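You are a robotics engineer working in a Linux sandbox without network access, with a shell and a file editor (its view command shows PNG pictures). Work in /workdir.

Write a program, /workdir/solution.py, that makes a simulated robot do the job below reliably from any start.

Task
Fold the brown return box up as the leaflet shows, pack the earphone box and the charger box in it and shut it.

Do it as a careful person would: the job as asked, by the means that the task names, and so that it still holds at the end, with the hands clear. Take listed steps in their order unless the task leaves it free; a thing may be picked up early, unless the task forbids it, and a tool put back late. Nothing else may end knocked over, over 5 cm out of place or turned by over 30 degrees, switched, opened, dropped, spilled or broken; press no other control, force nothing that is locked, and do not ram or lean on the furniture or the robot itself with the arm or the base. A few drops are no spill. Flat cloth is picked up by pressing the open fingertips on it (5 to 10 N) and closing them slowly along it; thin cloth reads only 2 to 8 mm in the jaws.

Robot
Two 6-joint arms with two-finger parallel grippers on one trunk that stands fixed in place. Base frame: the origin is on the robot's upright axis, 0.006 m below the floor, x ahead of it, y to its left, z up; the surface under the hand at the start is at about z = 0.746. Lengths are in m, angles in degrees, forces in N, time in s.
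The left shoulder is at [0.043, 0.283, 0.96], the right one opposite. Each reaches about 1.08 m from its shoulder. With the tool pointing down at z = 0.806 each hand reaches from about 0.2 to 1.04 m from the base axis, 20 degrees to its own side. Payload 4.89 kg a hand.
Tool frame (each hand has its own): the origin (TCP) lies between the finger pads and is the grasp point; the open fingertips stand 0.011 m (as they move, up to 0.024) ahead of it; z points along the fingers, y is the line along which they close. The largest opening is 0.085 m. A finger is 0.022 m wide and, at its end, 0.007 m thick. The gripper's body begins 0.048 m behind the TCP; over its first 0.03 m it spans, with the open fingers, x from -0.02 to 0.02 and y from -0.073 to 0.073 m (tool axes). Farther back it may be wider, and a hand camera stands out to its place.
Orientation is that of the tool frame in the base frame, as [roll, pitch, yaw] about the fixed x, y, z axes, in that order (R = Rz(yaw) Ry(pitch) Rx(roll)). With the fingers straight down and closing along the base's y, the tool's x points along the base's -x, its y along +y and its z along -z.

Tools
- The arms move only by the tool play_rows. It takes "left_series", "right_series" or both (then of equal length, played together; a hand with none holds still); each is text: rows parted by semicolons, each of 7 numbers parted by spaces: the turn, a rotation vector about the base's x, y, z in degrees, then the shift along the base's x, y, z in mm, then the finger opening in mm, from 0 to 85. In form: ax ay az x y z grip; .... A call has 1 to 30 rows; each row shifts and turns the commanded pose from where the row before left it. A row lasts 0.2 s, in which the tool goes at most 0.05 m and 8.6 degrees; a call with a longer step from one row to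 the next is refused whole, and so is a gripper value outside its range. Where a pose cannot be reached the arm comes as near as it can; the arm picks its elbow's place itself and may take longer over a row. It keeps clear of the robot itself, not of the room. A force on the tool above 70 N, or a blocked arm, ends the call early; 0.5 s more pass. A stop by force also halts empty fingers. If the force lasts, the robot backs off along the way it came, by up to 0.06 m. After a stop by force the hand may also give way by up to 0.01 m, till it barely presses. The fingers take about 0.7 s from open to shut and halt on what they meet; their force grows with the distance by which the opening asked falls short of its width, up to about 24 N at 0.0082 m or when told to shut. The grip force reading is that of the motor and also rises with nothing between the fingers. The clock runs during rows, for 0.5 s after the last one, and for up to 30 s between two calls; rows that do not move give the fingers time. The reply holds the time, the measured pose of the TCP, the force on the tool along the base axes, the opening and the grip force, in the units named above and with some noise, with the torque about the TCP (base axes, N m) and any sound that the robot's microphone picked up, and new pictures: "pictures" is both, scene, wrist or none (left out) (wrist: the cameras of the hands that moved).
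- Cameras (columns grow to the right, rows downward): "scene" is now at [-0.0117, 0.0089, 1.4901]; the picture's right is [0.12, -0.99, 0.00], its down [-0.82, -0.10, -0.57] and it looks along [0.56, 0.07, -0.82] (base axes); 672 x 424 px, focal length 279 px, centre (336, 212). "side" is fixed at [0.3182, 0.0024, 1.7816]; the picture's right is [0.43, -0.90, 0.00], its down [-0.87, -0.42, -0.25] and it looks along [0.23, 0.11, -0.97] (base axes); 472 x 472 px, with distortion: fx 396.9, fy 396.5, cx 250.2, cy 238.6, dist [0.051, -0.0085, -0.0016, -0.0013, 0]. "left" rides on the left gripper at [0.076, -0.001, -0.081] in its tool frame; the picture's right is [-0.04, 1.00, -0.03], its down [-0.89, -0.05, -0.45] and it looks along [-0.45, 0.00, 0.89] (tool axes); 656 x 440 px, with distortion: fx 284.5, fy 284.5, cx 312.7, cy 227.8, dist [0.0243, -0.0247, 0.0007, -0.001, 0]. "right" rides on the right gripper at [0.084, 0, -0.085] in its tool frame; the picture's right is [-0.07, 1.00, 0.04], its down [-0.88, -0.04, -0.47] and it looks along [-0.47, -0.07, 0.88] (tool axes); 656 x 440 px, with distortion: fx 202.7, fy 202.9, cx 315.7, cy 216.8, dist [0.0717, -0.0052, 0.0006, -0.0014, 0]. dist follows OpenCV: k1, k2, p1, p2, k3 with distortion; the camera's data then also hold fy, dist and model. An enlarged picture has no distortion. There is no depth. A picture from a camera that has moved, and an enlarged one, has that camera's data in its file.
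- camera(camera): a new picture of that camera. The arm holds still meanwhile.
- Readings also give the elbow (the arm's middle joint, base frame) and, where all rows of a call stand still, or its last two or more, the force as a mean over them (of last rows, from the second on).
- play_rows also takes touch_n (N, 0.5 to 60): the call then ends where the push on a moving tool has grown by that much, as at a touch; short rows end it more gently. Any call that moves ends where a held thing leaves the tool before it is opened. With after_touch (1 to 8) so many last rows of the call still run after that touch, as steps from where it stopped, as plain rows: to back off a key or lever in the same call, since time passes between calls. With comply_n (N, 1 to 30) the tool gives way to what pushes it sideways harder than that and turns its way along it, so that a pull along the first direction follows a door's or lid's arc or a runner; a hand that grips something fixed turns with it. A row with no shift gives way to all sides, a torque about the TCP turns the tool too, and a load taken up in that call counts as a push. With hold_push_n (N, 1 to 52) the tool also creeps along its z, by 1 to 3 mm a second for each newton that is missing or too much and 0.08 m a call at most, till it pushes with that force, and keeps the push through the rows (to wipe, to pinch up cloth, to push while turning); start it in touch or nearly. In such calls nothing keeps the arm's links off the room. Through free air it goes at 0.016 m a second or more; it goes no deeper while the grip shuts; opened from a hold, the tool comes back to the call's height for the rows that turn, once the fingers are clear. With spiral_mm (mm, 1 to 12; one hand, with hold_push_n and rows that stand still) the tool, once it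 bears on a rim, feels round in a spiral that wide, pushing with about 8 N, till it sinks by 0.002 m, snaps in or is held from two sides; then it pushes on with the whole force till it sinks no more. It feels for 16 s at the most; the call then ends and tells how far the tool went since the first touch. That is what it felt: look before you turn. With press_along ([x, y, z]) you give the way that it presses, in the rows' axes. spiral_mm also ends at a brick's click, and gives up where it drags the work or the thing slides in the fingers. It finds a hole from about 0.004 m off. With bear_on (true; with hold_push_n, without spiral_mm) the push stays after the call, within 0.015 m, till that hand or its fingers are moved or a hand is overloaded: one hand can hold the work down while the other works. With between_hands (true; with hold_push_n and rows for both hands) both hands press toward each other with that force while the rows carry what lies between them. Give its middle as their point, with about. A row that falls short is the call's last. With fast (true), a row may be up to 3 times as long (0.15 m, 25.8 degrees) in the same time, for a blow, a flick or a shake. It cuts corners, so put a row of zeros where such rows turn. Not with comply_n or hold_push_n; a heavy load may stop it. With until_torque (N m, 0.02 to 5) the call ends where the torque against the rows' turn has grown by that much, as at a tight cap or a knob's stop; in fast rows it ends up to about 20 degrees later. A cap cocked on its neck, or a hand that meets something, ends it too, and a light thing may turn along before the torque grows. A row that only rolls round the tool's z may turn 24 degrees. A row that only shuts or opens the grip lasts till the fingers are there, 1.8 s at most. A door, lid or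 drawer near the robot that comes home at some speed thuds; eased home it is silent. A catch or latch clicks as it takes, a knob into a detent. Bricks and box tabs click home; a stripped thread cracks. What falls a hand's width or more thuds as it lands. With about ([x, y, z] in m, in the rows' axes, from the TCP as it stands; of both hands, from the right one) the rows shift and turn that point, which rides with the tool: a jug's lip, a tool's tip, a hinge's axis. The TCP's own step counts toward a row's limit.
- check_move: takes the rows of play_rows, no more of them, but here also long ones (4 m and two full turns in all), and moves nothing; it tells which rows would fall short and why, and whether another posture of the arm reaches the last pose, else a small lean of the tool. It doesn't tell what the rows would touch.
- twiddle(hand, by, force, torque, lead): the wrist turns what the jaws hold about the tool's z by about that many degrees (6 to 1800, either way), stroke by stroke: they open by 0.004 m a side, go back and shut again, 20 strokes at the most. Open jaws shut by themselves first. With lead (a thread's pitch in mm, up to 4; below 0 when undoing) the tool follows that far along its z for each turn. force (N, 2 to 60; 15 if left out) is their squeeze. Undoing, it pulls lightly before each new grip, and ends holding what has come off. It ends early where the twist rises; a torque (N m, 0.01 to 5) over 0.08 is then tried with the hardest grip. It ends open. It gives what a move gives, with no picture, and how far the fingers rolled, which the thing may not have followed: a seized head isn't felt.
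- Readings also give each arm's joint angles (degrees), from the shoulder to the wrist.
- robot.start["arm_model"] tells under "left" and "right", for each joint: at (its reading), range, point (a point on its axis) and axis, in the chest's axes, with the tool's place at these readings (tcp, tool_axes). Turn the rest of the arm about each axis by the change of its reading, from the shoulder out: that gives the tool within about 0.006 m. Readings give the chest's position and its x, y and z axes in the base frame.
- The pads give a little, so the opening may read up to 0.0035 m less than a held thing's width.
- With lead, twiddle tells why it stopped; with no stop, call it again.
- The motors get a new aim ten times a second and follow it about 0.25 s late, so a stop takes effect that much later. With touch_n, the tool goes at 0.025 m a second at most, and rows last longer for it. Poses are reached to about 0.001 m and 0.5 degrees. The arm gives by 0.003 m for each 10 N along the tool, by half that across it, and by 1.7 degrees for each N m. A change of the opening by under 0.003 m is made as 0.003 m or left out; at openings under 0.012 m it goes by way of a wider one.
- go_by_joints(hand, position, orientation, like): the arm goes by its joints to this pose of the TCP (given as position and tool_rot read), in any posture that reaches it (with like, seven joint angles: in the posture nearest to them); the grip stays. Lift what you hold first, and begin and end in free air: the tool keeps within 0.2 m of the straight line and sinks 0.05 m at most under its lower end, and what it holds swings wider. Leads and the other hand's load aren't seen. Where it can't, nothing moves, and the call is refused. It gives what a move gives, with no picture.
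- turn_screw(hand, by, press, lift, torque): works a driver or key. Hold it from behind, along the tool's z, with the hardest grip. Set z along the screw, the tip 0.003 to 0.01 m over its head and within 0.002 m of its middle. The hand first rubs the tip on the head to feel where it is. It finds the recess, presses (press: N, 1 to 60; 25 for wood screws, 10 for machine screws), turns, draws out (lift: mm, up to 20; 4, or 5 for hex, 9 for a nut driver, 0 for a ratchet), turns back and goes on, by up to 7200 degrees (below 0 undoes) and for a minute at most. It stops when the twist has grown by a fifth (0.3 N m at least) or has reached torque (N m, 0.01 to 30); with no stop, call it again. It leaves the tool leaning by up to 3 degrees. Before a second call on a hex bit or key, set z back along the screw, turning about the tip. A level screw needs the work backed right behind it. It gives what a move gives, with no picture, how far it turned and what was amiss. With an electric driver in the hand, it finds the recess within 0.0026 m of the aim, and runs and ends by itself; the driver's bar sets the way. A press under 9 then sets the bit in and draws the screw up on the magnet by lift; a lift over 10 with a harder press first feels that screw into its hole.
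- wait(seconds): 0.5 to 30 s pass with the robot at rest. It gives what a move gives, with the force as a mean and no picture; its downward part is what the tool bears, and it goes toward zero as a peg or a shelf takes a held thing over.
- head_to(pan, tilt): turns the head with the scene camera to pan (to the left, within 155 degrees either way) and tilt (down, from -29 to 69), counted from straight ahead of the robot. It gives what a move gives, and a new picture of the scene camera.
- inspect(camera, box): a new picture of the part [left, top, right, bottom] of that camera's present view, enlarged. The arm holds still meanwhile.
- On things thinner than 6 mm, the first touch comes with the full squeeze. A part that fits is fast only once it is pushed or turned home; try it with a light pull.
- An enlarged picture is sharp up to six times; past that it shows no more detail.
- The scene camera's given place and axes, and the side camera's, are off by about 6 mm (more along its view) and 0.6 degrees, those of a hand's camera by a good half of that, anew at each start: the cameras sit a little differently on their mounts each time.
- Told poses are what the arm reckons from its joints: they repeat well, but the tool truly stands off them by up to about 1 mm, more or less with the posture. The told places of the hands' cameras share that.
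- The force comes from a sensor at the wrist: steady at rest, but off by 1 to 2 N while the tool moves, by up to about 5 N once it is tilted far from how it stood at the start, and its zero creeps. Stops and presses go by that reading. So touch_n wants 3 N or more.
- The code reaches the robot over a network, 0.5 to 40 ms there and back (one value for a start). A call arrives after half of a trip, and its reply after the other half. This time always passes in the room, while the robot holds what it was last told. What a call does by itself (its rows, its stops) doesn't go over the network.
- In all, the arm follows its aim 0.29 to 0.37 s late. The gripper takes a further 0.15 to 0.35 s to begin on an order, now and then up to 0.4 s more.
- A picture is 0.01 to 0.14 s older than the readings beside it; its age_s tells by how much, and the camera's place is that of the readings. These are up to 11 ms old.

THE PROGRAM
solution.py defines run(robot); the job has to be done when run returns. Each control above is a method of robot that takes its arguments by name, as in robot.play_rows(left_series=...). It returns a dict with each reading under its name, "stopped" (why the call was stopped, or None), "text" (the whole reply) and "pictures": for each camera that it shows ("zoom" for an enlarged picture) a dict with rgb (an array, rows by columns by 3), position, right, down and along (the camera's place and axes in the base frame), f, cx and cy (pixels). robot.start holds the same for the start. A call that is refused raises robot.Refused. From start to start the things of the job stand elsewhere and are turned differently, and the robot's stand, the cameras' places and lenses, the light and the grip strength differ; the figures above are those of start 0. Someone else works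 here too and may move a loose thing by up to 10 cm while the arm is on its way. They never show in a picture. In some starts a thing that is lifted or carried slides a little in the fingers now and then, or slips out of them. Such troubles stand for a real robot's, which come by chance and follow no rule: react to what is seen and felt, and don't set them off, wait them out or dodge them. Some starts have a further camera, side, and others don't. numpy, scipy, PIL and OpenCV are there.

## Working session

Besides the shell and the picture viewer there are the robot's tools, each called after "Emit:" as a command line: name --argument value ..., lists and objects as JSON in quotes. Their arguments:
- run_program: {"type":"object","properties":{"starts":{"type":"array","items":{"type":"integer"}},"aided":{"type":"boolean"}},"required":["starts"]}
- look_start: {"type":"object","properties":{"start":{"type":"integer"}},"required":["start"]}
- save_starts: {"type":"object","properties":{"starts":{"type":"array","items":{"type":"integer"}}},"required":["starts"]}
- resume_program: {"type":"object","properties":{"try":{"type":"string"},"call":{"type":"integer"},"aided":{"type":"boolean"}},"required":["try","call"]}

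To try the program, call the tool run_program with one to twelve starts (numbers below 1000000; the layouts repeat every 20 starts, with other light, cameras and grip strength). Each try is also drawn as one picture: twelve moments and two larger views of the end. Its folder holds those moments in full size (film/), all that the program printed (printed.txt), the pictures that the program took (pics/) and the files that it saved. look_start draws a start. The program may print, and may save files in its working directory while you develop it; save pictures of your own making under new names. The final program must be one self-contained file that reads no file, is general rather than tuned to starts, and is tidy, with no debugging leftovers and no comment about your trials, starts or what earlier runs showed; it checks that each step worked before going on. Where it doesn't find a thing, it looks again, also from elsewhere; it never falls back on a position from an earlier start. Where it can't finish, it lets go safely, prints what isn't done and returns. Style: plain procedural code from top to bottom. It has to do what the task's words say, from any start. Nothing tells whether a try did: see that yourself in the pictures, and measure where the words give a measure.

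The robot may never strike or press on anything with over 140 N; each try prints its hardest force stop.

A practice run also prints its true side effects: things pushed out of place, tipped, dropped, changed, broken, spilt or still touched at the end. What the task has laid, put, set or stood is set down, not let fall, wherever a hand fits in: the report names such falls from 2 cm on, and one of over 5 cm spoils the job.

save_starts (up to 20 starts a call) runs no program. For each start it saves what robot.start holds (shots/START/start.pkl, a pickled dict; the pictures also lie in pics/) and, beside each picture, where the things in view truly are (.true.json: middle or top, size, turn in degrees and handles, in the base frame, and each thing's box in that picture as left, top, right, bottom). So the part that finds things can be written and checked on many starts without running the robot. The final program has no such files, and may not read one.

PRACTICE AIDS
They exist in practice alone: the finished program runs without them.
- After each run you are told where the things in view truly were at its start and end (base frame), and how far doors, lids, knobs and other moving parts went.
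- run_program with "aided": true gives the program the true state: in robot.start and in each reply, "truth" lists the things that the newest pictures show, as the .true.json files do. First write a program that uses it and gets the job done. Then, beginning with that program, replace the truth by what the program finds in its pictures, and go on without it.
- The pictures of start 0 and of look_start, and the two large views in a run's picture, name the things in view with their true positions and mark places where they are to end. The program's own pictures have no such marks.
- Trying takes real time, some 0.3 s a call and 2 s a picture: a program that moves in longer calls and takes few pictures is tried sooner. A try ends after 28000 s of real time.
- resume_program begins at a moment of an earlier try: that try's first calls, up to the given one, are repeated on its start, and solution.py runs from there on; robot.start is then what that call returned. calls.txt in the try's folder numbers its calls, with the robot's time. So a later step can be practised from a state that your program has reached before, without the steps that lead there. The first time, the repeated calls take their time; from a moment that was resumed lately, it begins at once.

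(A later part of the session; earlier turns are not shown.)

```bash
cd /workdir && ls dev runs | head -100 && cat dev/motion.py
```

```text
dev:
dbg.py
dims.py
e1.py
e2.py
fold.py
g.py
lib0.py
log.sh
mk.sh
motion.py
ortho.py
ov.py
sheet.py
t.py
t_front.py

runs:
002_start6
003_start5
004_start5
005_start5
006_start5
007_start5
008_start25
008_start5
009_start5
010_start15
010_start7
011_start7
012_start4
013_start4
014_start7
015_start7
016_start7
017_start7
018_start7
019_start7
020_start4
020_start7
021_start4
022_start4
023_start4
024_start4
025_start4
026_start4
027_start7
028_start4
import re

import cv2
import numpy as np
from scipy.optimize import least_squares
from scipy.spatial.transform import Rotation

HANDS = ("left", "right")
SIDE = {"left": 1, "right": -1}
OTHER = {"left": "right", "right": "left"}
UP = np.array([0.0, 0.0, 1.0])
CARD = 2.6

now = {}
aim = {}
box = {}


class Trouble(Exception):
    pass


def turn(axis, degrees):
    return Rotation.from_rotvec(np.multiply(axis, degrees, dtype=float), degrees=True).as_matrix()


def cos(degrees):
    return np.cos(np.radians(degrees))


def sin(degrees):
    return np.sin(np.radians(degrees))


def note(reply):
    now.update(reply)
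    return reply


def measured(hand):
    rotation = Rotation.from_euler("xyz", now[hand + "_tool_rot"], degrees=True).as_matrix()
    return np.array(now[hand + "_position"]) * 1000, rotation


def sync(hand):
    aim[hand] = measured(hand) + (aim[hand][2],)


def tip_ahead(grip):
    return 24 - 57.5 * (0.995 - np.sqrt(1 - ((grip / 2 - 5.7) / 57.5) ** 2))


def between(a, b, share):
    swing = Rotation.from_matrix(b[1] @ a[1].T).as_rotvec(degrees=True)
    return a[0] + (b[0] - a[0]) * share, turn(swing, share) @ a[1], a[2] + (b[2] - a[2]) * share


def play(robot, paths, step=30, swing=7, loaded=False, carrying=False, **options):
    if not loaded:
        for hand in paths:
            sync(hand)
    last = {hand: aim[hand] for hand in paths}
    rows = []
    for i in range(max(len(path) for path in paths.values())):
        goal = {hand: path[min(i, len(path) - 1)] for hand, path in paths.items()}
        count = 1 + int(max(max(np.linalg.norm(goal[h][0] - last[h][0]) / step,
                                np.degrees(Rotation.from_matrix(goal[h][1] @ last[h][1].T).magnitude()) / swing)
                            for h in paths))
        rows += [{h: between(last[h], goal[h], (k + 1) / count) for h in paths} for k in range(count)]
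        last = goal
    while rows:
        series = {}
        for hand in paths:
            lines = []
            for row in rows[:30]:
                place, rotation, grip = row[hand]
                swung = Rotation.from_matrix(rotation @ aim[hand][1].T).as_rotvec(degrees=True)
                lines.append(" ".join("%.3f" % x for x in (*swung, *(place - aim[hand][0]), grip)))
                aim[hand] = row[hand]
            series[hand + "_series"] = "; ".join(lines)
        stopped = note(robot.play_rows(**series, **options))["stopped"]
        if stopped:
            for hand in paths:
                sync(hand)
            if "left the tool" in stopped and not carrying:
                rest = rows[int(re.search(r"\d+", stopped).group()):] or rows[-1:]
                return play(robot, {hand: [row[hand] for row in rest] for hand in paths}, **options)
            return stopped
        rows = rows[30:]
    return None


def to_base(point):
    return box["origin"] + box["axes"] @ np.asarray(point, float)


def pose(point, yaw=0, lean=(0, 0), grip=0):
    rotation = box["axes"] @ turn((-lean[1], lean[0], 0), 1) @ turn(UP, yaw) @ np.diag([-1.0, 1.0, -1.0])
    return to_base(point) - rotation[:, 2] * tip_ahead(grip), rotation, grip


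def tip(hand):
    place, rotation = measured(hand)
    return box["axes"].T @ (place + rotation[:, 2] * tip_ahead(aim[hand][2]) - box["origin"])


def force(hand):
    return box["axes"].T @ np.array(now[hand + "_force"])


def shifted(start, shift):
    return start[0] + box["axes"] @ np.asarray(shift, float), start[1], start[2]


def at_height(start, height):
    return shifted(start, (0, 0, height + box["origin"][2] - (start[0] + start[1][:, 2] * tip_ahead(start[2]))[2]))


def over(hand, goal, height=90):
    sync(hand)
    return [at_height(aim[hand], max(height, tip(hand)[2])), at_height(goal, height), goal]


def dwell(robot, hand, seconds):
    play(robot, {hand: [aim[hand]] * int(seconds * 5)}, loaded=True)


def outward(hand):
    return -90 * SIDE[hand]


def park(robot, hand, yaw=0):
    play(robot, {hand: over(hand, pose((0, SIDE[hand] * 250, 140), yaw), 140)})
```

```bash
cd /workdir && cat dev/fold.py && cat dev/dbg.py && cat dev/t.py && cat dev/t_front.py && cat dev/mk.sh dev/log.sh dev/sheet.py
```

```text
def hold(robot, hand, u, v, lean=None, push=30):
    lean = lean or (0, 26 * SIDE[hand])
    play(robot, {hand: over(hand, pose((u, v, 16), outward(hand), lean), 110)})
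    play(robot, {hand: [pose((u, v, 0), outward(hand), lean)]}, step=2, touch_n=4)
    box["pin"] = hand, tip(hand)
    relief = (aim[hand][0] - (0.07 * push, 0, 0),) + aim[hand][1:]
    play(robot, {hand: [aim[hand]] + [relief] * 5}, step=0.7, hold_push_n=push, bear_on=True, press_along=[0, 0, -1])


def follow():
    hand, spot = box["pin"]
    box["origin"] = to_base((tip(hand) - spot) * (1, 1, 0))


def lift_edge(robot, hand, hinge, out, length, squeeze=12, angle=68):
    yaw = outward(hand) if out[0] else 0
    place = lambda r, z: pose((hinge[0] + out[0] * r, hinge[1] + out[1] * r, z), yaw)
    play(robot, {hand: over(hand, place(length + 13, 6))})
    play(robot, {hand: [place(length + 13, -6)]}, step=1, touch_n=3)
    floor = tip(hand)[2] - 0.6
    radius = length - 1
    for _ in range(6):
        play(robot, {hand: [place(radius + 6, floor)] * 3}, step=3, loaded=True)
        missing = squeeze - force(hand)[:2] @ out
        if missing < 1.5:
            break
        radius -= min(3, missing / 3.2)
    show('squeeze %.1f floor %.1f' % (radius - length, floor), [hand])
    arc = [place(radius * cos(a) + 6, floor + radius * sin(a)) for a in np.linspace(0, angle, 24)]
    play(robot, {hand: arc}, loaded=True)
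    show('arc', [hand])
    play(robot, {hand: [place(radius * cos(angle) + 6, length + 12)]}, step=5, loaded=True)


def crease(robot, hand, hinge, out, length, angle, seconds, lean):
    yaw = outward(hand) if out[0] else 0
    place = lambda r, z: pose((hinge[0] + out[0] * r, hinge[1] + out[1] * r, z), yaw, lean)
    play(robot, {hand: [place(length + 18, length + 12), place(length + 18, 9)]}, step=20)
    radius = length - 12
    tilt = np.dot(lean, out)
    def behind(a):
        off = CARD / 2 + 6 * abs(sin(a + tilt))
        return place(radius * cos(a) + off * sin(a), CARD / 2 + radius * sin(a) - off * cos(a))
    play(robot, {hand: [behind(a) for a in np.linspace(30, angle, 16)]}, step=8)
    dwell(robot, hand, seconds)
    show('crease', [hand]); truth(robot)
    play(robot, {hand: [behind(a) for a in np.linspace(angle, 60, 10)] + [place(length + 10, length + 10)]}, step=10, loaded=True)


def fold_side(robot, hand):
    s = SIDE[hand]
    W, H = box["W"], box["H"]
    lift_edge(robot, hand, (0, s * W / 2), (0, s), H)
    follow()
    truth(robot, 'lifted')
    crease(robot, hand, (0, s * W / 2), (0, s), H, 169, 1, (0, 20 * s))
    follow()
    truth(robot, 'side done')


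def fold_ear(robot, hand, end, angle=160):
    s = SIDE[hand]
    hinge = np.array([end * (box["D"] / 2 - 3.3), s * (box["W"] / 2 + 2)])
    def behind(a, radius=42, z=27, clear=0):
        off = CARD / 2 + 11 * abs(cos(a)) + 6 * abs(sin(a)) + clear
        spot = hinge + radius * np.array([end * cos(a), -s * sin(a)]) + off * np.array([end * sin(a), s * cos(a)])
        return pose((*spot, z), outward(hand), (0, 12 * s))
    play(robot, {hand: over(hand, behind(-70, clear=4), 80)})
    play(robot, {hand: [behind(a) for a in np.linspace(-70, angle, 24)]}, step=10)
    dwell(robot, hand, 1)
    show('ear', [hand]); truth(robot)
    play(robot, {hand: [behind(angle - 15), behind(angle - 30), behind(angle - 45), behind(angle - 45, z=80)]}, step=10)
    truth(robot, 'ear done')


def straighten_side(robot, hand):
    s = SIDE[hand]
    place = lambda v: pose((0, s * (box["W"] / 2 + v), box["H"] - 12), 0, (0, 20 * s))
    play(robot, {hand: over(hand, place(32), 80)})
    play(robot, {hand: [place(7), place(7), place(22)]}, step=5)


def lift_front(robot, hand):
    D, H = box["D"], box["H"]
    lift_edge(robot, hand, (-D / 2 - H - 3.2, 0), (-1, 0), H + 0.7, squeeze=9, angle=72)
    follow()
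    truth(robot, 'lifted')


def at_front(hand, u, z, lean, grip=0):
    middle = (u - grip / 2 * cos(lean) - box["D"] / 2, 15 * SIDE[hand], z - grip / 2 * sin(lean))
    return pose(middle, outward(hand), (-lean, 0), grip)


def bend_front(robot, hand):
    H = box["H"]
    def swing(radius, first, last):
        return [at_front(hand, -radius * cos(a) - 7, max(9, radius * sin(a)), 30) for a in np.linspace(first, last, 14)]
    play(robot, {hand: [at_front(hand, -2 * H - 20, H + 12, 30), at_front(hand, -2 * H - 20, 9, 30)]}, step=20)
    play(robot, {hand: swing(H + 32, 8, 75) + swing(H + 32, 75, 25)[::2] + swing(H + 30, 25, 92)}, step=12)
    show('push 2', [hand]); truth(robot)
    for P in [(12, H + 28, 30), (23, H + 15, 22), (27, H + 2, 15), (27, H - 10, 8), (26, H - 21, 0)]:
        play(robot, {hand: [at_front(hand, *P)] * 3}, step=5, swing=4, loaded=True)
        show('P %s' % np.array(P), [hand]); truth(robot)
    away = [(26, H + 2, 10), (25, H + 20, 20), (0, H + 40, 30), (-60, H + 45, 40)]
    play(robot, {hand: [at_front(hand, *point) for point in away]}, step=12, loaded=True)
    truth(robot, 'released')


def roll_front(robot, hand):
    H = box["H"]
    def straddle(u, z):
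        return at_front(hand, u + 85 * cos(46), z + 85 * sin(46), 46, 85)
    def jaws(a):
        radius = np.interp(a, (140, 155), (H - 15, H - 6))
        u = 4.5 + radius * sin(a) - 1.3 * cos(a)
        z = H + 4.5 + radius * cos(a) + 1.3 * sin(a)
        lean = np.interp(a, (50, 65, 90, 130, 160), (48, 43, 30, 15, 0))
        return at_front(hand, u, max(z, 14), lean, (u + 1.5) / cos(lean))
    play(robot, {hand: [straddle(-100, 80)] * 4}, step=20)
    play(robot, {hand: [straddle(-45, 22)] + [straddle((9 - H) * cos(a) - 1, (H - 9) * sin(a)) for a in range(40, 91, 5)]}, step=10)
    show('upright', [hand]); truth(robot)
    play(robot, {hand: [between(aim[hand], jaws(50), k) for k in (.2, .4, .6, .8, 1, 1, 1)]}, loaded=True)
    show('landed %.1f' % jaws(50)[2], [hand]); truth(robot)
    a0 = 50
    for a1 in (80, 100, 120, 140, 155, 175):
        play(robot, {hand: [jaws(a) for a in np.arange(a0 + 5, a1 + 1, 5)] + [jaws(a1)] * 3}, step=6, loaded=True); a0 = a1
        show('roll %d %.1f' % (a1, jaws(a1)[2]), [hand]); truth(robot)


def lock_front(robot, hand):
    D, H = box["D"], box["H"]
    other = OTHER[hand]
    s = SIDE[other]
    top = lambda z: pose((5 - D / 2, s * (box["W"] / 2 - 35), z), outward(other), (0, 26 * s))
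    gap = lambda grip: at_front(hand, 3.2 + grip / 2, 14, 0, grip)
    play(robot, {hand: [gap(0)] * 4}, loaded=True); show('pinch', [hand]); truth(robot)
    play(robot, {other: over(other, top(H + 20), H + 40)})
    play(robot, {other: [top(H)]}, step=2, touch_n=4)
    play(robot, {other: [aim[other]] * 5}, hold_push_n=25, press_along=[0, 0, -1], bear_on=True)
    show('bear'); truth(robot)
    play(robot, {hand: [gap(14)] * 4}, loaded=True); show('open'); truth(robot)
    play(robot, {other: [aim[other]] * 6}, hold_push_n=40, press_along=[0, 0, -1], loaded=True); show('press'); truth(robot)
    play(robot, {hand: [gap(30)] * 3 + [shifted(gap(30), (0, 0, H + 20))], other: [top(H + 40)]})
    truth(robot, 'front done')


# ---- debugging only
import builtins, pickle
np.set_printoptions(suppress=True, precision=1, linewidth=200)
def print(*a):
    with open('log.txt', 'a') as f: builtins.print(*a, file=f)
def show(tag, hs=HANDS):
    print(tag, 't=%.0f' % now['t'], *[f"| {h[0]} {tip(h)} err {box['axes'].T@(measured(h)[0]-aim[h][0])} F {force(h)} w {now[h+'_grip_width']*1000:.1f}" for h in hs])
TR = {}
def take_truth(r):
    T = {t['name'].replace('brown return box', '').strip(): t for t in r.get('truth', [])}; TR.update(T); return T
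def truth(robot, tag='', cam='side'):
    T = take_truth(robot.camera(camera=cam))
    off = (box['axes'].T @ (np.array(T['']['centre']) * 1000 - box['origin']), round(T['']['yaw'] + 90 - float(np.degrees(np.arctan2(box['axes'][1, 0], box['axes'][0, 0]))), 1), T['']['tilt']) if '' in T else ()
    print('  T', tag, *off, ' '.join(sorted('%s=%.0f' % (''.join(w[0] for w in k.split()), t['now']) for k, t in T.items() if 'now' in t and abs(t['now']) > 0.5)))
    return T
def true_box(robot):
    T = take_truth(robot.start)
    b = T['']; c = np.array(b['centre']) * 1000; c[2] -= 1.4
    a = np.radians(b['yaw'] + 90); u = np.array([np.cos(a), np.sin(a), 0])
    Q = np.array([T[k][f] for k in ['lid flap', 'lid', 'back wall', 'front wall', 'wall top', 'inner wall', ''] for f in ('pivot', 'centre') if k in T and f in T[k]])[:, :2]
    w = np.linalg.svd(Q - Q.mean(0))[2][0]; w *= np.sign(w @ u[:2])
    box.update(origin=c, axes=turn(UP, np.degrees(np.arctan2(w[1], w[0]))), W=b['size'][0] * 1000, D=b['size'][1] * 1000, H=np.mean([np.linalg.norm(np.subtract(T[k]['pivot'], T[k]['centre'])) for k in ('back wall', 'front wall', 'left side', 'right side') if k in T]) * 2000)
    print({k: np.round(v, 4).tolist() for k, v in box.items()})
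def dproject(pic, P):
    d = np.asarray(P) / 1000 - pic['position']; z = d @ pic['along']
    return np.array([pic['f'] * (d @ pic['right']) / z + pic['cx'], pic['f'] * (d @ pic['down']) / z + pic['cy']])
CAMS = {}
def zoom(robot, p, rad, cam='scene'):
    if cam not in CAMS or cam in HANDS: CAMS[cam] = robot.camera(camera=cam)['pictures'][cam]
    pic = CAMS[cam]; P = to_base(p)
    q = dproject(pic, P); s = rad / 1000 * pic['f'] / np.linalg.norm(P / 1000 - pic['position']); h, w = pic['rgb'].shape[:2]
    return robot.inspect(camera=cam, box=[max(0, int(q[0] - s)), max(0, int(q[1] - s*.7)), min(w, int(q[0] + s)), min(h, int(q[1] + s*.7))])
_note = note
def note(r):
    if r.get('stopped') and 'as was asked' not in r['stopped']: print('   STOPPED', r['stopped'][:250])
    for l in r.get('text', '').split('\n'):
        if not l.startswith(('t:', 'taken', 'left', 'right', 'chest', 'head', 'stop')) and l.strip(): print('   TEXT', l[:250])
    return _note(r)
def begin(robot):
    note(robot.start if 'left_position' in robot.start else robot.wait(seconds=0.5))
    for h in HANDS: aim[h] = measured(h) + (min(85, now[h + '_grip_width'] * 1000),)
BOXES = {4: ([575.0, 32.0, 746.6], 9.35, 190, 141, 50.6), 7: ([466.0, -11.0, 736.6], 3.8, 161, 139, 51.5)}
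def resume_box(robot):
    size = take_truth(robot.camera(camera='side'))['']['size']
    o, a, W, D, H = min(BOXES.values(), key=lambda b: abs(b[2] - size[0] * 1000) + abs(b[3] - size[1] * 1000))
    box.update(origin=np.array(o, float), axes=turn(UP, a), W=W, D=D, H=H)
    for h in HANDS:
        if aim[h][2] < 3: aim[h] = aim[h][:2] + (0,)
def retrack(robot):
    T = take_truth(robot.camera(camera='side'))
    if '' in T: box['origin'][:2] = np.array(T['']['centre'][:2]) * 1000
def run(robot):
    begin(robot); resume_box(robot); retrack(robot)
    box['pin'] = 'right', tip('right')
    bend_front(robot, 'left'); roll_front(robot, 'left'); lock_front(robot, 'left')
    park(robot, 'left'); park(robot, 'right'); truth(robot, 'end'); zoom(robot, (0, 0, 20), 160)
def run(robot):
    begin(robot); true_box(robot)
    W, D, H = box['W'], box['D'], box['H']
    park(robot, 'left')
    hold(robot, 'right', 0, -(W / 2 - 60)); show('hold')
    fold_side(robot, 'left')
    park(robot, 'right')
    hold(robot, 'left', 0, W / 2 - 60); show('hold')
    fold_side(robot, 'right')
    fold_ear(robot, 'right', -1); fold_ear(robot, 'right', 1); straighten_side(robot, 'right')
    park(robot, 'right', 90); park(robot, 'left', -90)
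    hold(robot, 'right', D / 2 - 40, -(W / 2 - 60)); show('hold')
    fold_ear(robot, 'left', 1); fold_ear(robot, 'left', -1); straighten_side(robot, 'left'); follow()
    hold(robot, 'right', D / 2 - 12, 0); lift_front(robot, 'left'); bend_front(robot, 'left'); roll_front(robot, 'left'); lock_front(robot, 'left')
    park(robot, 'left'); park(robot, 'right'); truth(robot, 'end'); zoom(robot, (0, 0, 20), 160)
cd /workdir; cat dev/motion.py dev/fold.py dev/dbg.py dev/t.py > solution.py; python3 -m py_compile solution.py && date
cd /workdir; n=${1:-$(ls runs | tail -1 | cut -c1-3)}; for d in runs/${n}_*; do echo == $d; cut -c1-${2:-200} $d/log.txt; done
import sys,glob,cv2,numpy as np
# usage: sheet.py rundir [pattern] [first] [count] [cols]
a=sys.argv; fs=sorted(glob.glob(f'/workdir/runs/{a[1]}*/pics/*{a[2] if len(a)>2 else "zoom"}.png'))
i=int(a[3]) if len(a)>3 else 0; fs=fs[i:][:int(a[4]) if len(a)>4 else 6]; c=int(a[5]) if len(a)>5 else 2
w=672 if c<=2 else 1500//c; I=[]
for f in fs:
    im=cv2.imread(f); im=cv2.resize(im,(int(im.shape[1]*424/im.shape[0]),424)); im=np.pad(im,((0,0),(0,max(0,672-im.shape[1])),(0,0)))[:,:672]
    im=cv2.resize(im,(w,w*424//672),interpolation=cv2.INTER_AREA); cv2.putText(im,f.split('/')[-3][4:]+' '+f.split('/')[-1][:3],(3,14),0,.5,(0,255,255)); I.append(im)
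while len(I)%c: I.append(I[0]*0)
cv2.imwrite('/workdir/tmp/s.png',np.vstack([np.hstack(I[k:k+c]) for k in range(0,len(I),c)]))
```

View /workdir/start0/pics/000_scene.png

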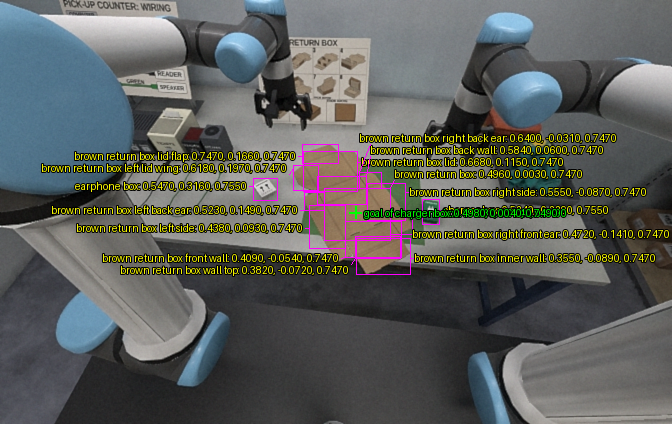

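```bash
cd /workdir && for n in 025 026 027 028; do sh dev/log.sh $n 190 | tail -32; done
```

```text
== runs/025_start4
start t=231 | l [-67.2  15.   14. ] err [-0.6  0.1  0. ] F [ 1.5 -0.8  0. ] w 9.2 | r [56.8  0.3  6.9] err [0. 0. 0.] F [ 1.2 -0.1 29.9] w 0.0
  T  [0.  0.  1.4] -0.4 0 fw=90 iw=120 lbe=88 lfe=90 ls=90 rbe=85 rs=90 wt=60
touch t=235 | l [-66.9  15.2  13.9] err [-0.3  0.2 -0.1] F [ 0.5  0.2 -0.4] w 9.2 | r [-65.1 -60.2  60.5] err [0. 0. 0.] F [0.7 0.4 0.4] w 0.0
  T  [ 1.  -0.2  1.4] 0.6 0 fw=90 iw=119 lbe=88 lfe=90 ls=90 rbe=85 rs=90 wt=61
press t=237 | l [-66.9  15.2  13.9] err [-0.3  0.2 -0.1] F [ 1.2  0.2 -0.4] w 9.2 | r [-65.1 -60.2  60.1] err [ 0.   0.  -0.5] F [-1.3  0.4  7.6] w 0.0
  T  [ 1.  -0.2  1.4] 0.6 0 fw=90 iw=118 lbe=88 lfe=90 ls=90 rbe=85 rs=90 wt=61
press t=238 | l [-66.9  15.2  13.8] err [-0.3  0.2 -0.2] F [ 1.6 -0.2 -0.2] w 9.2 | r [-65.  -60.1  59.5] err [ 0.1  0.1 -1.1] F [-1.9  0.5 11.8] w 0.0
  T  [ 1.  -0.2  1.4] 0.6 0 fw=90 iw=114 lbe=88 lfe=90 ls=90 rbe=85 rs=90 wt=66
press t=240 | l [-67.   15.2  13.6] err [-0.3  0.2 -0.4] F [ 2.  -0.2 -0.3] w 9.6 | r [-64.6 -60.1  58.8] err [ 0.5  0.  -1.8] F [-2.8  0.5 15.8] w 0.0
  T  [ 1.  -0.2  1.4] 0.6 0 fw=90 iw=106 lbe=88 lfe=90 ls=90 rbe=85 rs=90 wt=74
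press t=242 | l [-67.   15.1  13.6] err [-0.4  0.1 -0.4] F [ 1.4 -0.1 -0.2] w 9.6 | r [-64.5 -60.   57.9] err [ 0.5  0.1 -2.7] F [-1.2  0.3 19. ] w 0.0
  T  [ 1.  -0.2  1.4] 0.6 0 fw=90 iw=102 lbe=88 lfe=90 ls=90 rbe=85 rs=90 wt=79
press t=243 | l [-67.   15.2  13.6] err [-0.3  0.2 -0.4] F [ 1.9 -0.5 -0.4] w 9.6 | r [-64.4 -60.   57.9] err [ 0.6  0.1 -2.7] F [-2.1  0.4 24. ] w 0.0
  T  [ 1.  -0.2  1.4] 0.6 0 fw=90 iw=101 lbe=88 lfe=90 ls=90 rbe=85 rs=90 wt=79
   TEXT heard: click, click
press t=245 | l [-66.9  15.1  13.6] err [-0.2  0.2 -0.4] F [ 2.8 -0.6 -0.4] w 9.6 | r [-64.1 -59.9  57.7] err [ 0.9  0.1 -2.9] F [-3.7  0.3 31.5] w 0.0
  T  [ 1.  -0.2  1.4] 0.6 0 fw=90 iw=100 lbe=88 lfe=90 ls=90 rbe=85 rs=90 wt=80
press t=246 | l [-66.9  15.1  13.6] err [-0.2  0.2 -0.4] F [ 3.2 -0.4 -0.5] w 9.6 | r [-64.1 -59.9  57.5] err [ 0.9  0.1 -3.1] F [-4.8  0.2 34. ] w 0.0
  T  [0.  0.  1.4] 0.6 0 fw=90 iw=100 lbe=88 lfe=90 ls=90 rbe=85 rs=90 wt=80
press t=248 | l [-66.9  15.1  13.5] err [-0.2  0.2 -0.5] F [ 3.2 -0.6 -0.2] w 10.0 | r [-64.  -59.9  57.4] err [ 1.   0.1 -3.2] F [-5.6  0.4 39. ] w 0.0
  T  [0.  0.  1.4] 0.6 0 fw=90 iw=100 lbe=88 lfe=90 ls=90 rbe=85 rs=90 wt=80
  T  [ 1.  -0.2  1.4] -0.4 0 fw=90 iw=100 lbe=88 lfe=90 ls=90 rbe=85 rs=90 wt=79
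  T front done [ 1.  -0.2  1.4] -0.4 0 fw=90 iw=100 lbe=88 lfe=90 ls=90 rbe=85 rs=90 wt=79
  T end [ 1.  -0.2  1.4] -0.4 0 fw=90 iw=100 lbe=88 lfe=90 ls=90 rbe=85 rs=90 wt=79
== runs/026_start4
start t=231 | l [-65.6  15.2  14.1] err [0.  0.3 0.1] F [ 3.2 -0.  -0.9] w 13.2 | r [56.8  0.3  6.9] err [0. 0. 0.] F [ 1.   0.  29.8] w 0.0
  T  [0.  0.  1.4] -0.4 0 fw=90 iw=115 lbe=88 lfe=90 ls=90 rbe=85 rs=90 wt=58
touch t=235 | l [-65.7  15.1  14.1] err [-0.   0.2  0.1] F [ 1.  -0.1 -0.7] w 13.7 | r [-65.4 -60.   59.9] err [0. 0. 0.] F [ 0.6  0.3 -0.4] w 0.0
  T  [0.  0.  1.4] -0.4 0 fw=90 iw=109 lbe=88 lfe=90 ls=89 rbe=85 rs=88 wt=64
press t=237 | l [-65.8  15.2  14.1] err [-0.2  0.2  0.1] F [ 0.6 -0.4 -0.8] w 13.2 | r [-64.9 -60.3  59. ] err [ 0.5 -0.3 -1. ] F [-0.1  0.4 11.5] w 0.0
  T  [0.  0.  1.4] -0.4 0 fw=89 iw=103 lbe=88 lfe=90 ls=88 rbe=85 rs=88 wt=71
press t=239 | l [-65.8  15.2  14.1] err [-0.2  0.2  0.1] F [ 1.2 -0.4 -1.1] w 13.7 | r [-64.7 -60.3  58.9] err [ 0.6 -0.3 -1.1] F [-1.3  0.2 18.8] w 0.0
  T  [0.  0.  1.4] -0.4 0 fw=89 iw=103 lbe=88 lfe=90 ls=88 rbe=85 rs=88 wt=71
press t=240 | l [-65.7  15.2  14.1] err [-0.1  0.2  0.1] F [ 1.9 -0.7 -1.3] w 13.7 | r [-64.6 -60.3  58.8] err [ 0.8 -0.3 -1.2] F [-3.6  0.5 28.7] w 0.0
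  T  [0.  0.  1.4] -0.4 0 fw=90 iw=103 lbe=88 lfe=90 ls=88 rbe=85 rs=88 wt=71
pinch t=243 | l [-67.   15.1  14.2] err [0.3 0.3 0.2] F [0.7 0.9 0. ] w 9.2 | r [-64.2 -60.1  58.9] err [ 1.1 -0.2 -1.1] F [ 0.5  1.7 19. ] w 0.0
  T  [ 1.  -0.2  1.4] -0.4 0 fw=90 iw=109 lbe=88 lfe=90 ls=88 rbe=85 rs=88 wt=71
['stopped', 'text', 't', 'chest position', 'chest axes', 'head pan, tilt', 'taken', 'truth', 'pictures', 'arm_model', 'stopped in row 5 (right hand)'] None
   TEXT heard: click, click
open t=245 | l [-67.2  15.1  14.1] err [0.1 0.1 0.1] F [ 0.1 -0.3 -0.2] w 19.9 | r [-63.3 -60.2  57.9] err [ 1.9 -0.2 -2.1] F [ 0.2  0.3 23. ] w 0.0
  T  [0.  0.  1.4] -0.4 0 fw=90 iw=99 lbe=88 lfe=90 ls=89 rbe=85 rs=89 wt=80
press t=247 | l [-67.4  15.2  14.2] err [-0.1  0.3  0.2] F [ 0.2 -0.5  0. ] w 19.9 | r [-63.  -60.1  57.4] err [ 2.2 -0.2 -2.6] F [-2.2  0.4 33.4] w 0.0
  T  [0.  0.  1.4] -0.4 0 fw=90 iw=94 lbe=88 lfe=90 ls=89 rbe=85 rs=89 wt=86
  T  [0.  0.  1.4] -0.4 0 fw=89 iw=94 lbe=88 lfe=90 ls=89 rbe=85 rs=89 wt=85
  T front done [ 1.  -0.2  1.4] -0.4 0 fw=89 iw=94 lbe=88 lfe=90 ls=89 rbe=85 rs=89 wt=85
  T end [ 1.  -0.2  1.4] -0.4 0 fw=89 iw=94 lbe=88 lfe=90 ls=89 rbe=85 rs=89 wt=85
  T  [0.  0.  1.4] 0.2 0 fw=90 iw=128 lbe=87 lfe=90 ls=88 rbe=84 rfe=90 rs=88 wt=19
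  T released [-1.   0.1  1.4] 0.2 0 fw=49 iw=65 lbe=87 lfe=85 ls=88 rbe=84 rfe=87 rs=88 wt=9
upright t=210 | l [-41.7  14.5  73.4] err [-0.7 -0.5  0.4] F [-2.4 -0.   3.2] w 85.2
  T  [-1.   0.1  1.4] 0.2 0 fw=88 iw=65 lbe=87 lfe=89 ls=86 rbe=84 rfe=89 rs=87 wt=9
landed 49.5 t=212 | l [-54.6  14.6  61.6] err [-0.1 -0.3 -0.4] F [-0.6 -0.1  0.8] w 50.3
  T  [0.  0.  1.4] 0.2 0 fw=87 iw=65 lbe=87 lfe=89 ls=86 rbe=84 rfe=89 rs=87 wt=9
roll 80 51.1 t=214 | l [-50.1  14.7  48.9] err [ 0.  -0.3 -0.1] F [-1.3 -0.7  1.7] w 50.8
  T  [0.  0.  1.4] 0.2 0 fw=88 iw=77 lbe=87 lfe=89 ls=86 rbe=84 rfe=89 rs=87 wt=10
roll 100 47.0 t=217 | l [-49.4  14.8  40.5] err [ 0.6 -0.2  0. ] F [-0.4 -0.3  2.4] w 46.7
  T  [0.  0.  1.4] 0.2 0 fw=89 iw=91 lbe=87 lfe=90 ls=86 rbe=84 rfe=90 rs=87 wt=12
roll 120 40.4 t=219 | l [-51.4  14.7  31.8] err [ 0.3 -0.3 -0.6] F [ 0.3 -0.2  2.9] w 40.8
  T  [0.  0.  1.4] 0.2 0 fw=90 iw=107 lbe=87 lfe=90 ls=86 rbe=84 rfe=90 rs=87 wt=14
   STOPPED stopped in row 7 (left hand): the held thing left the tool; the commanded pose is now the measured one
roll 140 30.9 t=221 | l [-55.4  14.7  27.1] err [ 0.3 -0.3  0.9] F [ 1.6 -0.   3.1] w 30.4
  T  [0.  0.  1.4] 0.2 0 fw=89 iw=122 lbe=87 lfe=90 ls=86 rbe=84 rfe=90 rs=87 wt=16
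roll 155 26.4 t=223 | l [-57.6  14.8  17. ] err [ 0.2 -0.1  2.3] F [ 2.  -1.6  5.7] w 28.1
  T  [0.  0.  1.4] 0.2 0 fw=90 iw=128 lbe=87 lfe=90 ls=87 rbe=84 rfe=90 rs=87 wt=24
   STOPPED stopped in row 7 (left hand): the held thing left the tool; the commanded pose is now the measured one
roll 175 11.3 t=227 | l [-64.6  14.6  13.6] err [ 0.8 -0.3 -0.4] F [ 1.8 -0.6  0.3] w 12.8
  T  [-1.   0.1  1.4] 0.2 0 fw=90 iw=122 lbe=87 lfe=90 ls=87 rbe=84 rfe=90 rs=88 wt=51
pinch t=228 | l [-66.3  14.6  13.7] err [ 0.1 -0.3 -0.3] F [-1.4 -1.2  0. ] w 9.2
  T  [-1.   0.1  1.4] 0.2 0 fw=91 iw=122 lbe=87 lfe=90 ls=88 rbe=84 rfe=90 rs=88 wt=57
bear t=234 | l [-66.   15.   13.6] err [ 0.4  0.2 -0.4] F [ 0.3  1.9 -0.2] w 9.2 | r [-67.  -45.5  59.8] err [ 0.6 -0.  -0.9] F [-0.3  0.9 21.3] w 0.0
  T  [0.  0.  1.4] 0.2 0 fw=90 iw=120 lbe=87 lfe=90 ls=88 rbe=84 rfe=90 rs=88 wt=60
open t=236 | l [-66.   15.2  14.1] err [0.4 0.2 0.1] F [ 1.8 -0.2 -1.4] w 13.9 | r [-66.7 -45.4  59. ] err [ 0.9  0.1 -1.7] F [-1.3 -0.8 24.5] w 0.0
  T  [0.  0.  1.4] 0.2 0 fw=90 iw=107 lbe=87 lfe=90 ls=88 rbe=84 rfe=90 rs=88 wt=70
press t=238 | l [-66.1  15.2  14.2] err [0.3 0.2 0.2] F [ 2.5  0.  -1.8] w 14.5 | r [-66.2 -45.4  58.8] err [ 1.3  0.  -1.9] F [-3.2 -1.  40.3] w 0.0
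  T  [0.  0.  1.4] 0.2 0 fw=90 iw=107 lbe=87 lfe=90 ls=88 rbe=84 rfe=90 rs=88 wt=69
  T front done [-10.6   5.7  58.4] -7.8 27 bw=1 fw=88 iw=102 l=1 lbe=87 lfe=89 ls=88 rbe=84 rfe=89 rlw=1 rs=88 wt=52
   STOPPED stopped in row 8 (right hand): the force on the tool passed its limit at 102 N (the readings are from after the stop); the commanded pose is now the measured one
   STOPPED stopped in row 5 (left hand): the held thing left the tool; the commanded pose is now the measured one
  T end [ 0.6 70.1 83.4] 20.2 21 fw=89 iw=110 lbe=86 lfe=90 ls=88 rbe=83 rfe=90 rs=88 wt=54
  T  [0.  0.  1.4] -0.4 0 fw=90 iw=36 lbe=88 lfe=91 ls=90 rbe=85 rfe=91 rs=90 wt=99
  T released [0.  0.  1.4] -0.4 0 fw=51 iw=15 lbe=88 lfe=86 ls=86 rbe=85 rfe=87 rs=85 wt=53
upright t=210 | l [-42.6  14.6  73.2] err [-0.6 -0.4  1. ] F [-3.3  0.7  2. ] w 85.2
  T  [0.  0.  1.4] -0.4 0 fw=87 iw=15 lbe=88 lfe=90 ls=85 rbe=85 rfe=90 rs=85 wt=52
landed 48.5 t=212 | l [-56.7  14.5  61.6] err [-0.8 -0.4  0.7] F [-2.3  1.7  1.5] w 48.4
  T  [0.  0.  1.4] -0.4 0 fw=87 iw=15 lbe=88 lfe=89 ls=85 rbe=85 rfe=89 rs=85 wt=50
roll 80 50.0 t=215 | l [-52.7  14.8  48.9] err [-1.1 -0.2  0.7] F [-3.   0.4  0.7] w 48.8
  T  [0.  0.  1.4] -0.4 0 fw=87 iw=18 lbe=88 lfe=91 ls=85 rbe=85 rfe=91 rs=85 wt=63
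roll 100 46.0 t=217 | l [-52.1  14.9  41.9] err [-0.8  0.   1.9] F [-1.1 -1.9  2.8] w 44.9
  T  [0.  0.  1.4] -0.4 0 fw=88 iw=23 lbe=88 lfe=93 ls=86 rbe=85 rfe=93 rs=86 wt=73
   STOPPED stopped in row 7 (left hand): the held thing left the tool; the commanded pose is now the measured one
roll 120 39.6 t=219 | l [-53.   15.   33.7] err [ 0.2 -0.   1.6] F [-1.2  0.6  3.7] w 38.4
  T  [0.  0.  1.4] -0.4 0 fw=90 iw=25 lbe=88 lfe=93 ls=89 rbe=85 rfe=93 rs=89 wt=88
roll 140 30.3 t=221 | l [-57.8  15.1  28.7] err [-0.8  0.1  2.6] F [-1.9  0.1  5.5] w 29.3
  T  [0.  0.  1.4] -0.4 0 fw=88 iw=38 lbe=88 lfe=90 ls=90 rbe=85 rfe=90 rs=90 wt=97
   STOPPED stopped in row 5 (left hand): the held thing left the tool; the commanded pose is now the measured one
roll 155 26.1 t=224 | l [-59.3  14.3  18.2] err [-0.4 -0.7  3.5] F [-3.7 -0.9  8.7] w 26.0
  T  [0.  0.  1.4] -0.4 0 fw=89 iw=55 lbe=88 lfe=90 ls=90 rbe=85 rfe=90 rs=90 wt=97
roll 175 11.2 t=226 | l [-62.2  14.7  16.8] err [ 3.9 -0.2  2.8] F [ 7.6 -0.2  4.7] w 19.9
  T  [0.  0.  1.4] -0.4 0 fw=89 iw=72 lbe=88 lfe=90 ls=90 rbe=85 rfe=90 rs=90 wt=90
pinch t=227 | l [-62.5  14.6  17.1] err [ 4.4 -0.3  3.1] F [ 8.3 -0.6  3.8] w 19.9
  T  [0.  0.  1.4] -0.4 0 fw=89 iw=74 lbe=88 lfe=90 ls=90 rbe=85 rfe=90 rs=90 wt=89
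bear t=232 | l [-64.7  14.8  17.4] err [2.  0.  3.4] F [ 1.6  1.2 -0.9] w 18.0 | r [-68.3 -60.1  57.9] err [ 0.2 -0.  -0.3] F [-5.2  0.9 23.9] w 0.0
  T  [-1.   0.2  1.4] -0.4 0 fw=89 iw=83 lbe=88 lfe=90 ls=90 rbe=85 rfe=90 rs=89 wt=83
open t=233 | l [-64.7  14.8  17.2] err [ 2.1 -0.   3.2] F [ 2.3  0.4 -1.5] w 18.0 | r [-68.3 -60.1  57.9] err [ 0.2 -0.  -0.3] F [-5.6  0.7 24.7] w 0.0
  T  [-1.   0.2  1.4] -0.4 0 fw=89 iw=84 lbe=88 lfe=90 ls=90 rbe=85 rfe=90 rs=89 wt=82
press t=235 | l [-64.7  14.8  17.2] err [ 2.1 -0.1  3.2] F [ 3.  -0.5 -0.7] w 18.0 | r [-68.2 -60.1  57.7] err [ 0.3 -0.1 -0.5] F [-8.9  0.9 39.5] w 0.0
  T  [-1.   0.2  1.4] -0.4 0 fw=89 iw=84 lbe=88 lfe=90 ls=90 rbe=85 rfe=90 rs=89 wt=82
  T front done [-9.9  7.7 55.4] -4.4 23 bw=2 fw=88 iw=70 l=1 lbe=88 lfe=90 ls=89 rbe=84 rfe=90 rlw=1 rs=89 wt=80
   STOPPED stopped in row 8 (left hand): the force on the tool passed its limit at 87 N (the readings are from after the stop); the commanded pose is now the measured one
   STOPPED stopped in row 4 (left hand): the held thing left the tool; the commanded pose is now the measured one
  T end [ 3.8 72.3  1.4] 32.6 0 fw=90 iw=109 lbe=87 lfe=90 llw=1 ls=89 rbe=84 rfe=90 rs=88 wt=70
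```

```bash
cd /workdir && ls runs/026_start4 runs/026_start4/film runs/026_start4/pics | head -80; tail -5 runs/026_start4/calls.txt | cut -c1-200
```

```text
runs/026_start4:
calls.txt
film
film.png
log.txt
pics
printed.txt
solution.py

runs/026_start4/film:
00_228s.png
01_228s.png
02_242s.png
03_242s.png
04_242s.png
05_255s.png
06_255s.png
07_267s.png
08_267s.png
09_267s.png
10_267s.png
11_267s.png

runs/026_start4/pics:
149_side.json
149_side.png
150_side.json
150_side.png
151_side.json
151_side.png
153_side.json
153_side.png
157_side.json
157_side.png
159_side.json
159_side.png
161_side.json
161_side.png
163_side.json
163_side.png
167_side.json
167_side.png
169_side.json
169_side.png
171_side.json
171_side.png
178_side.json
178_side.png
180_side.json
180_side.png
183_side.json
183_side.png
184_scene.json
184_scene.png
185_zoom.json
185_zoom.png
148 262.4 s play_rows
149 266.9 s play_rows
150 267.0 s camera
151 267.0 s camera
152 267.0 s inspect
```

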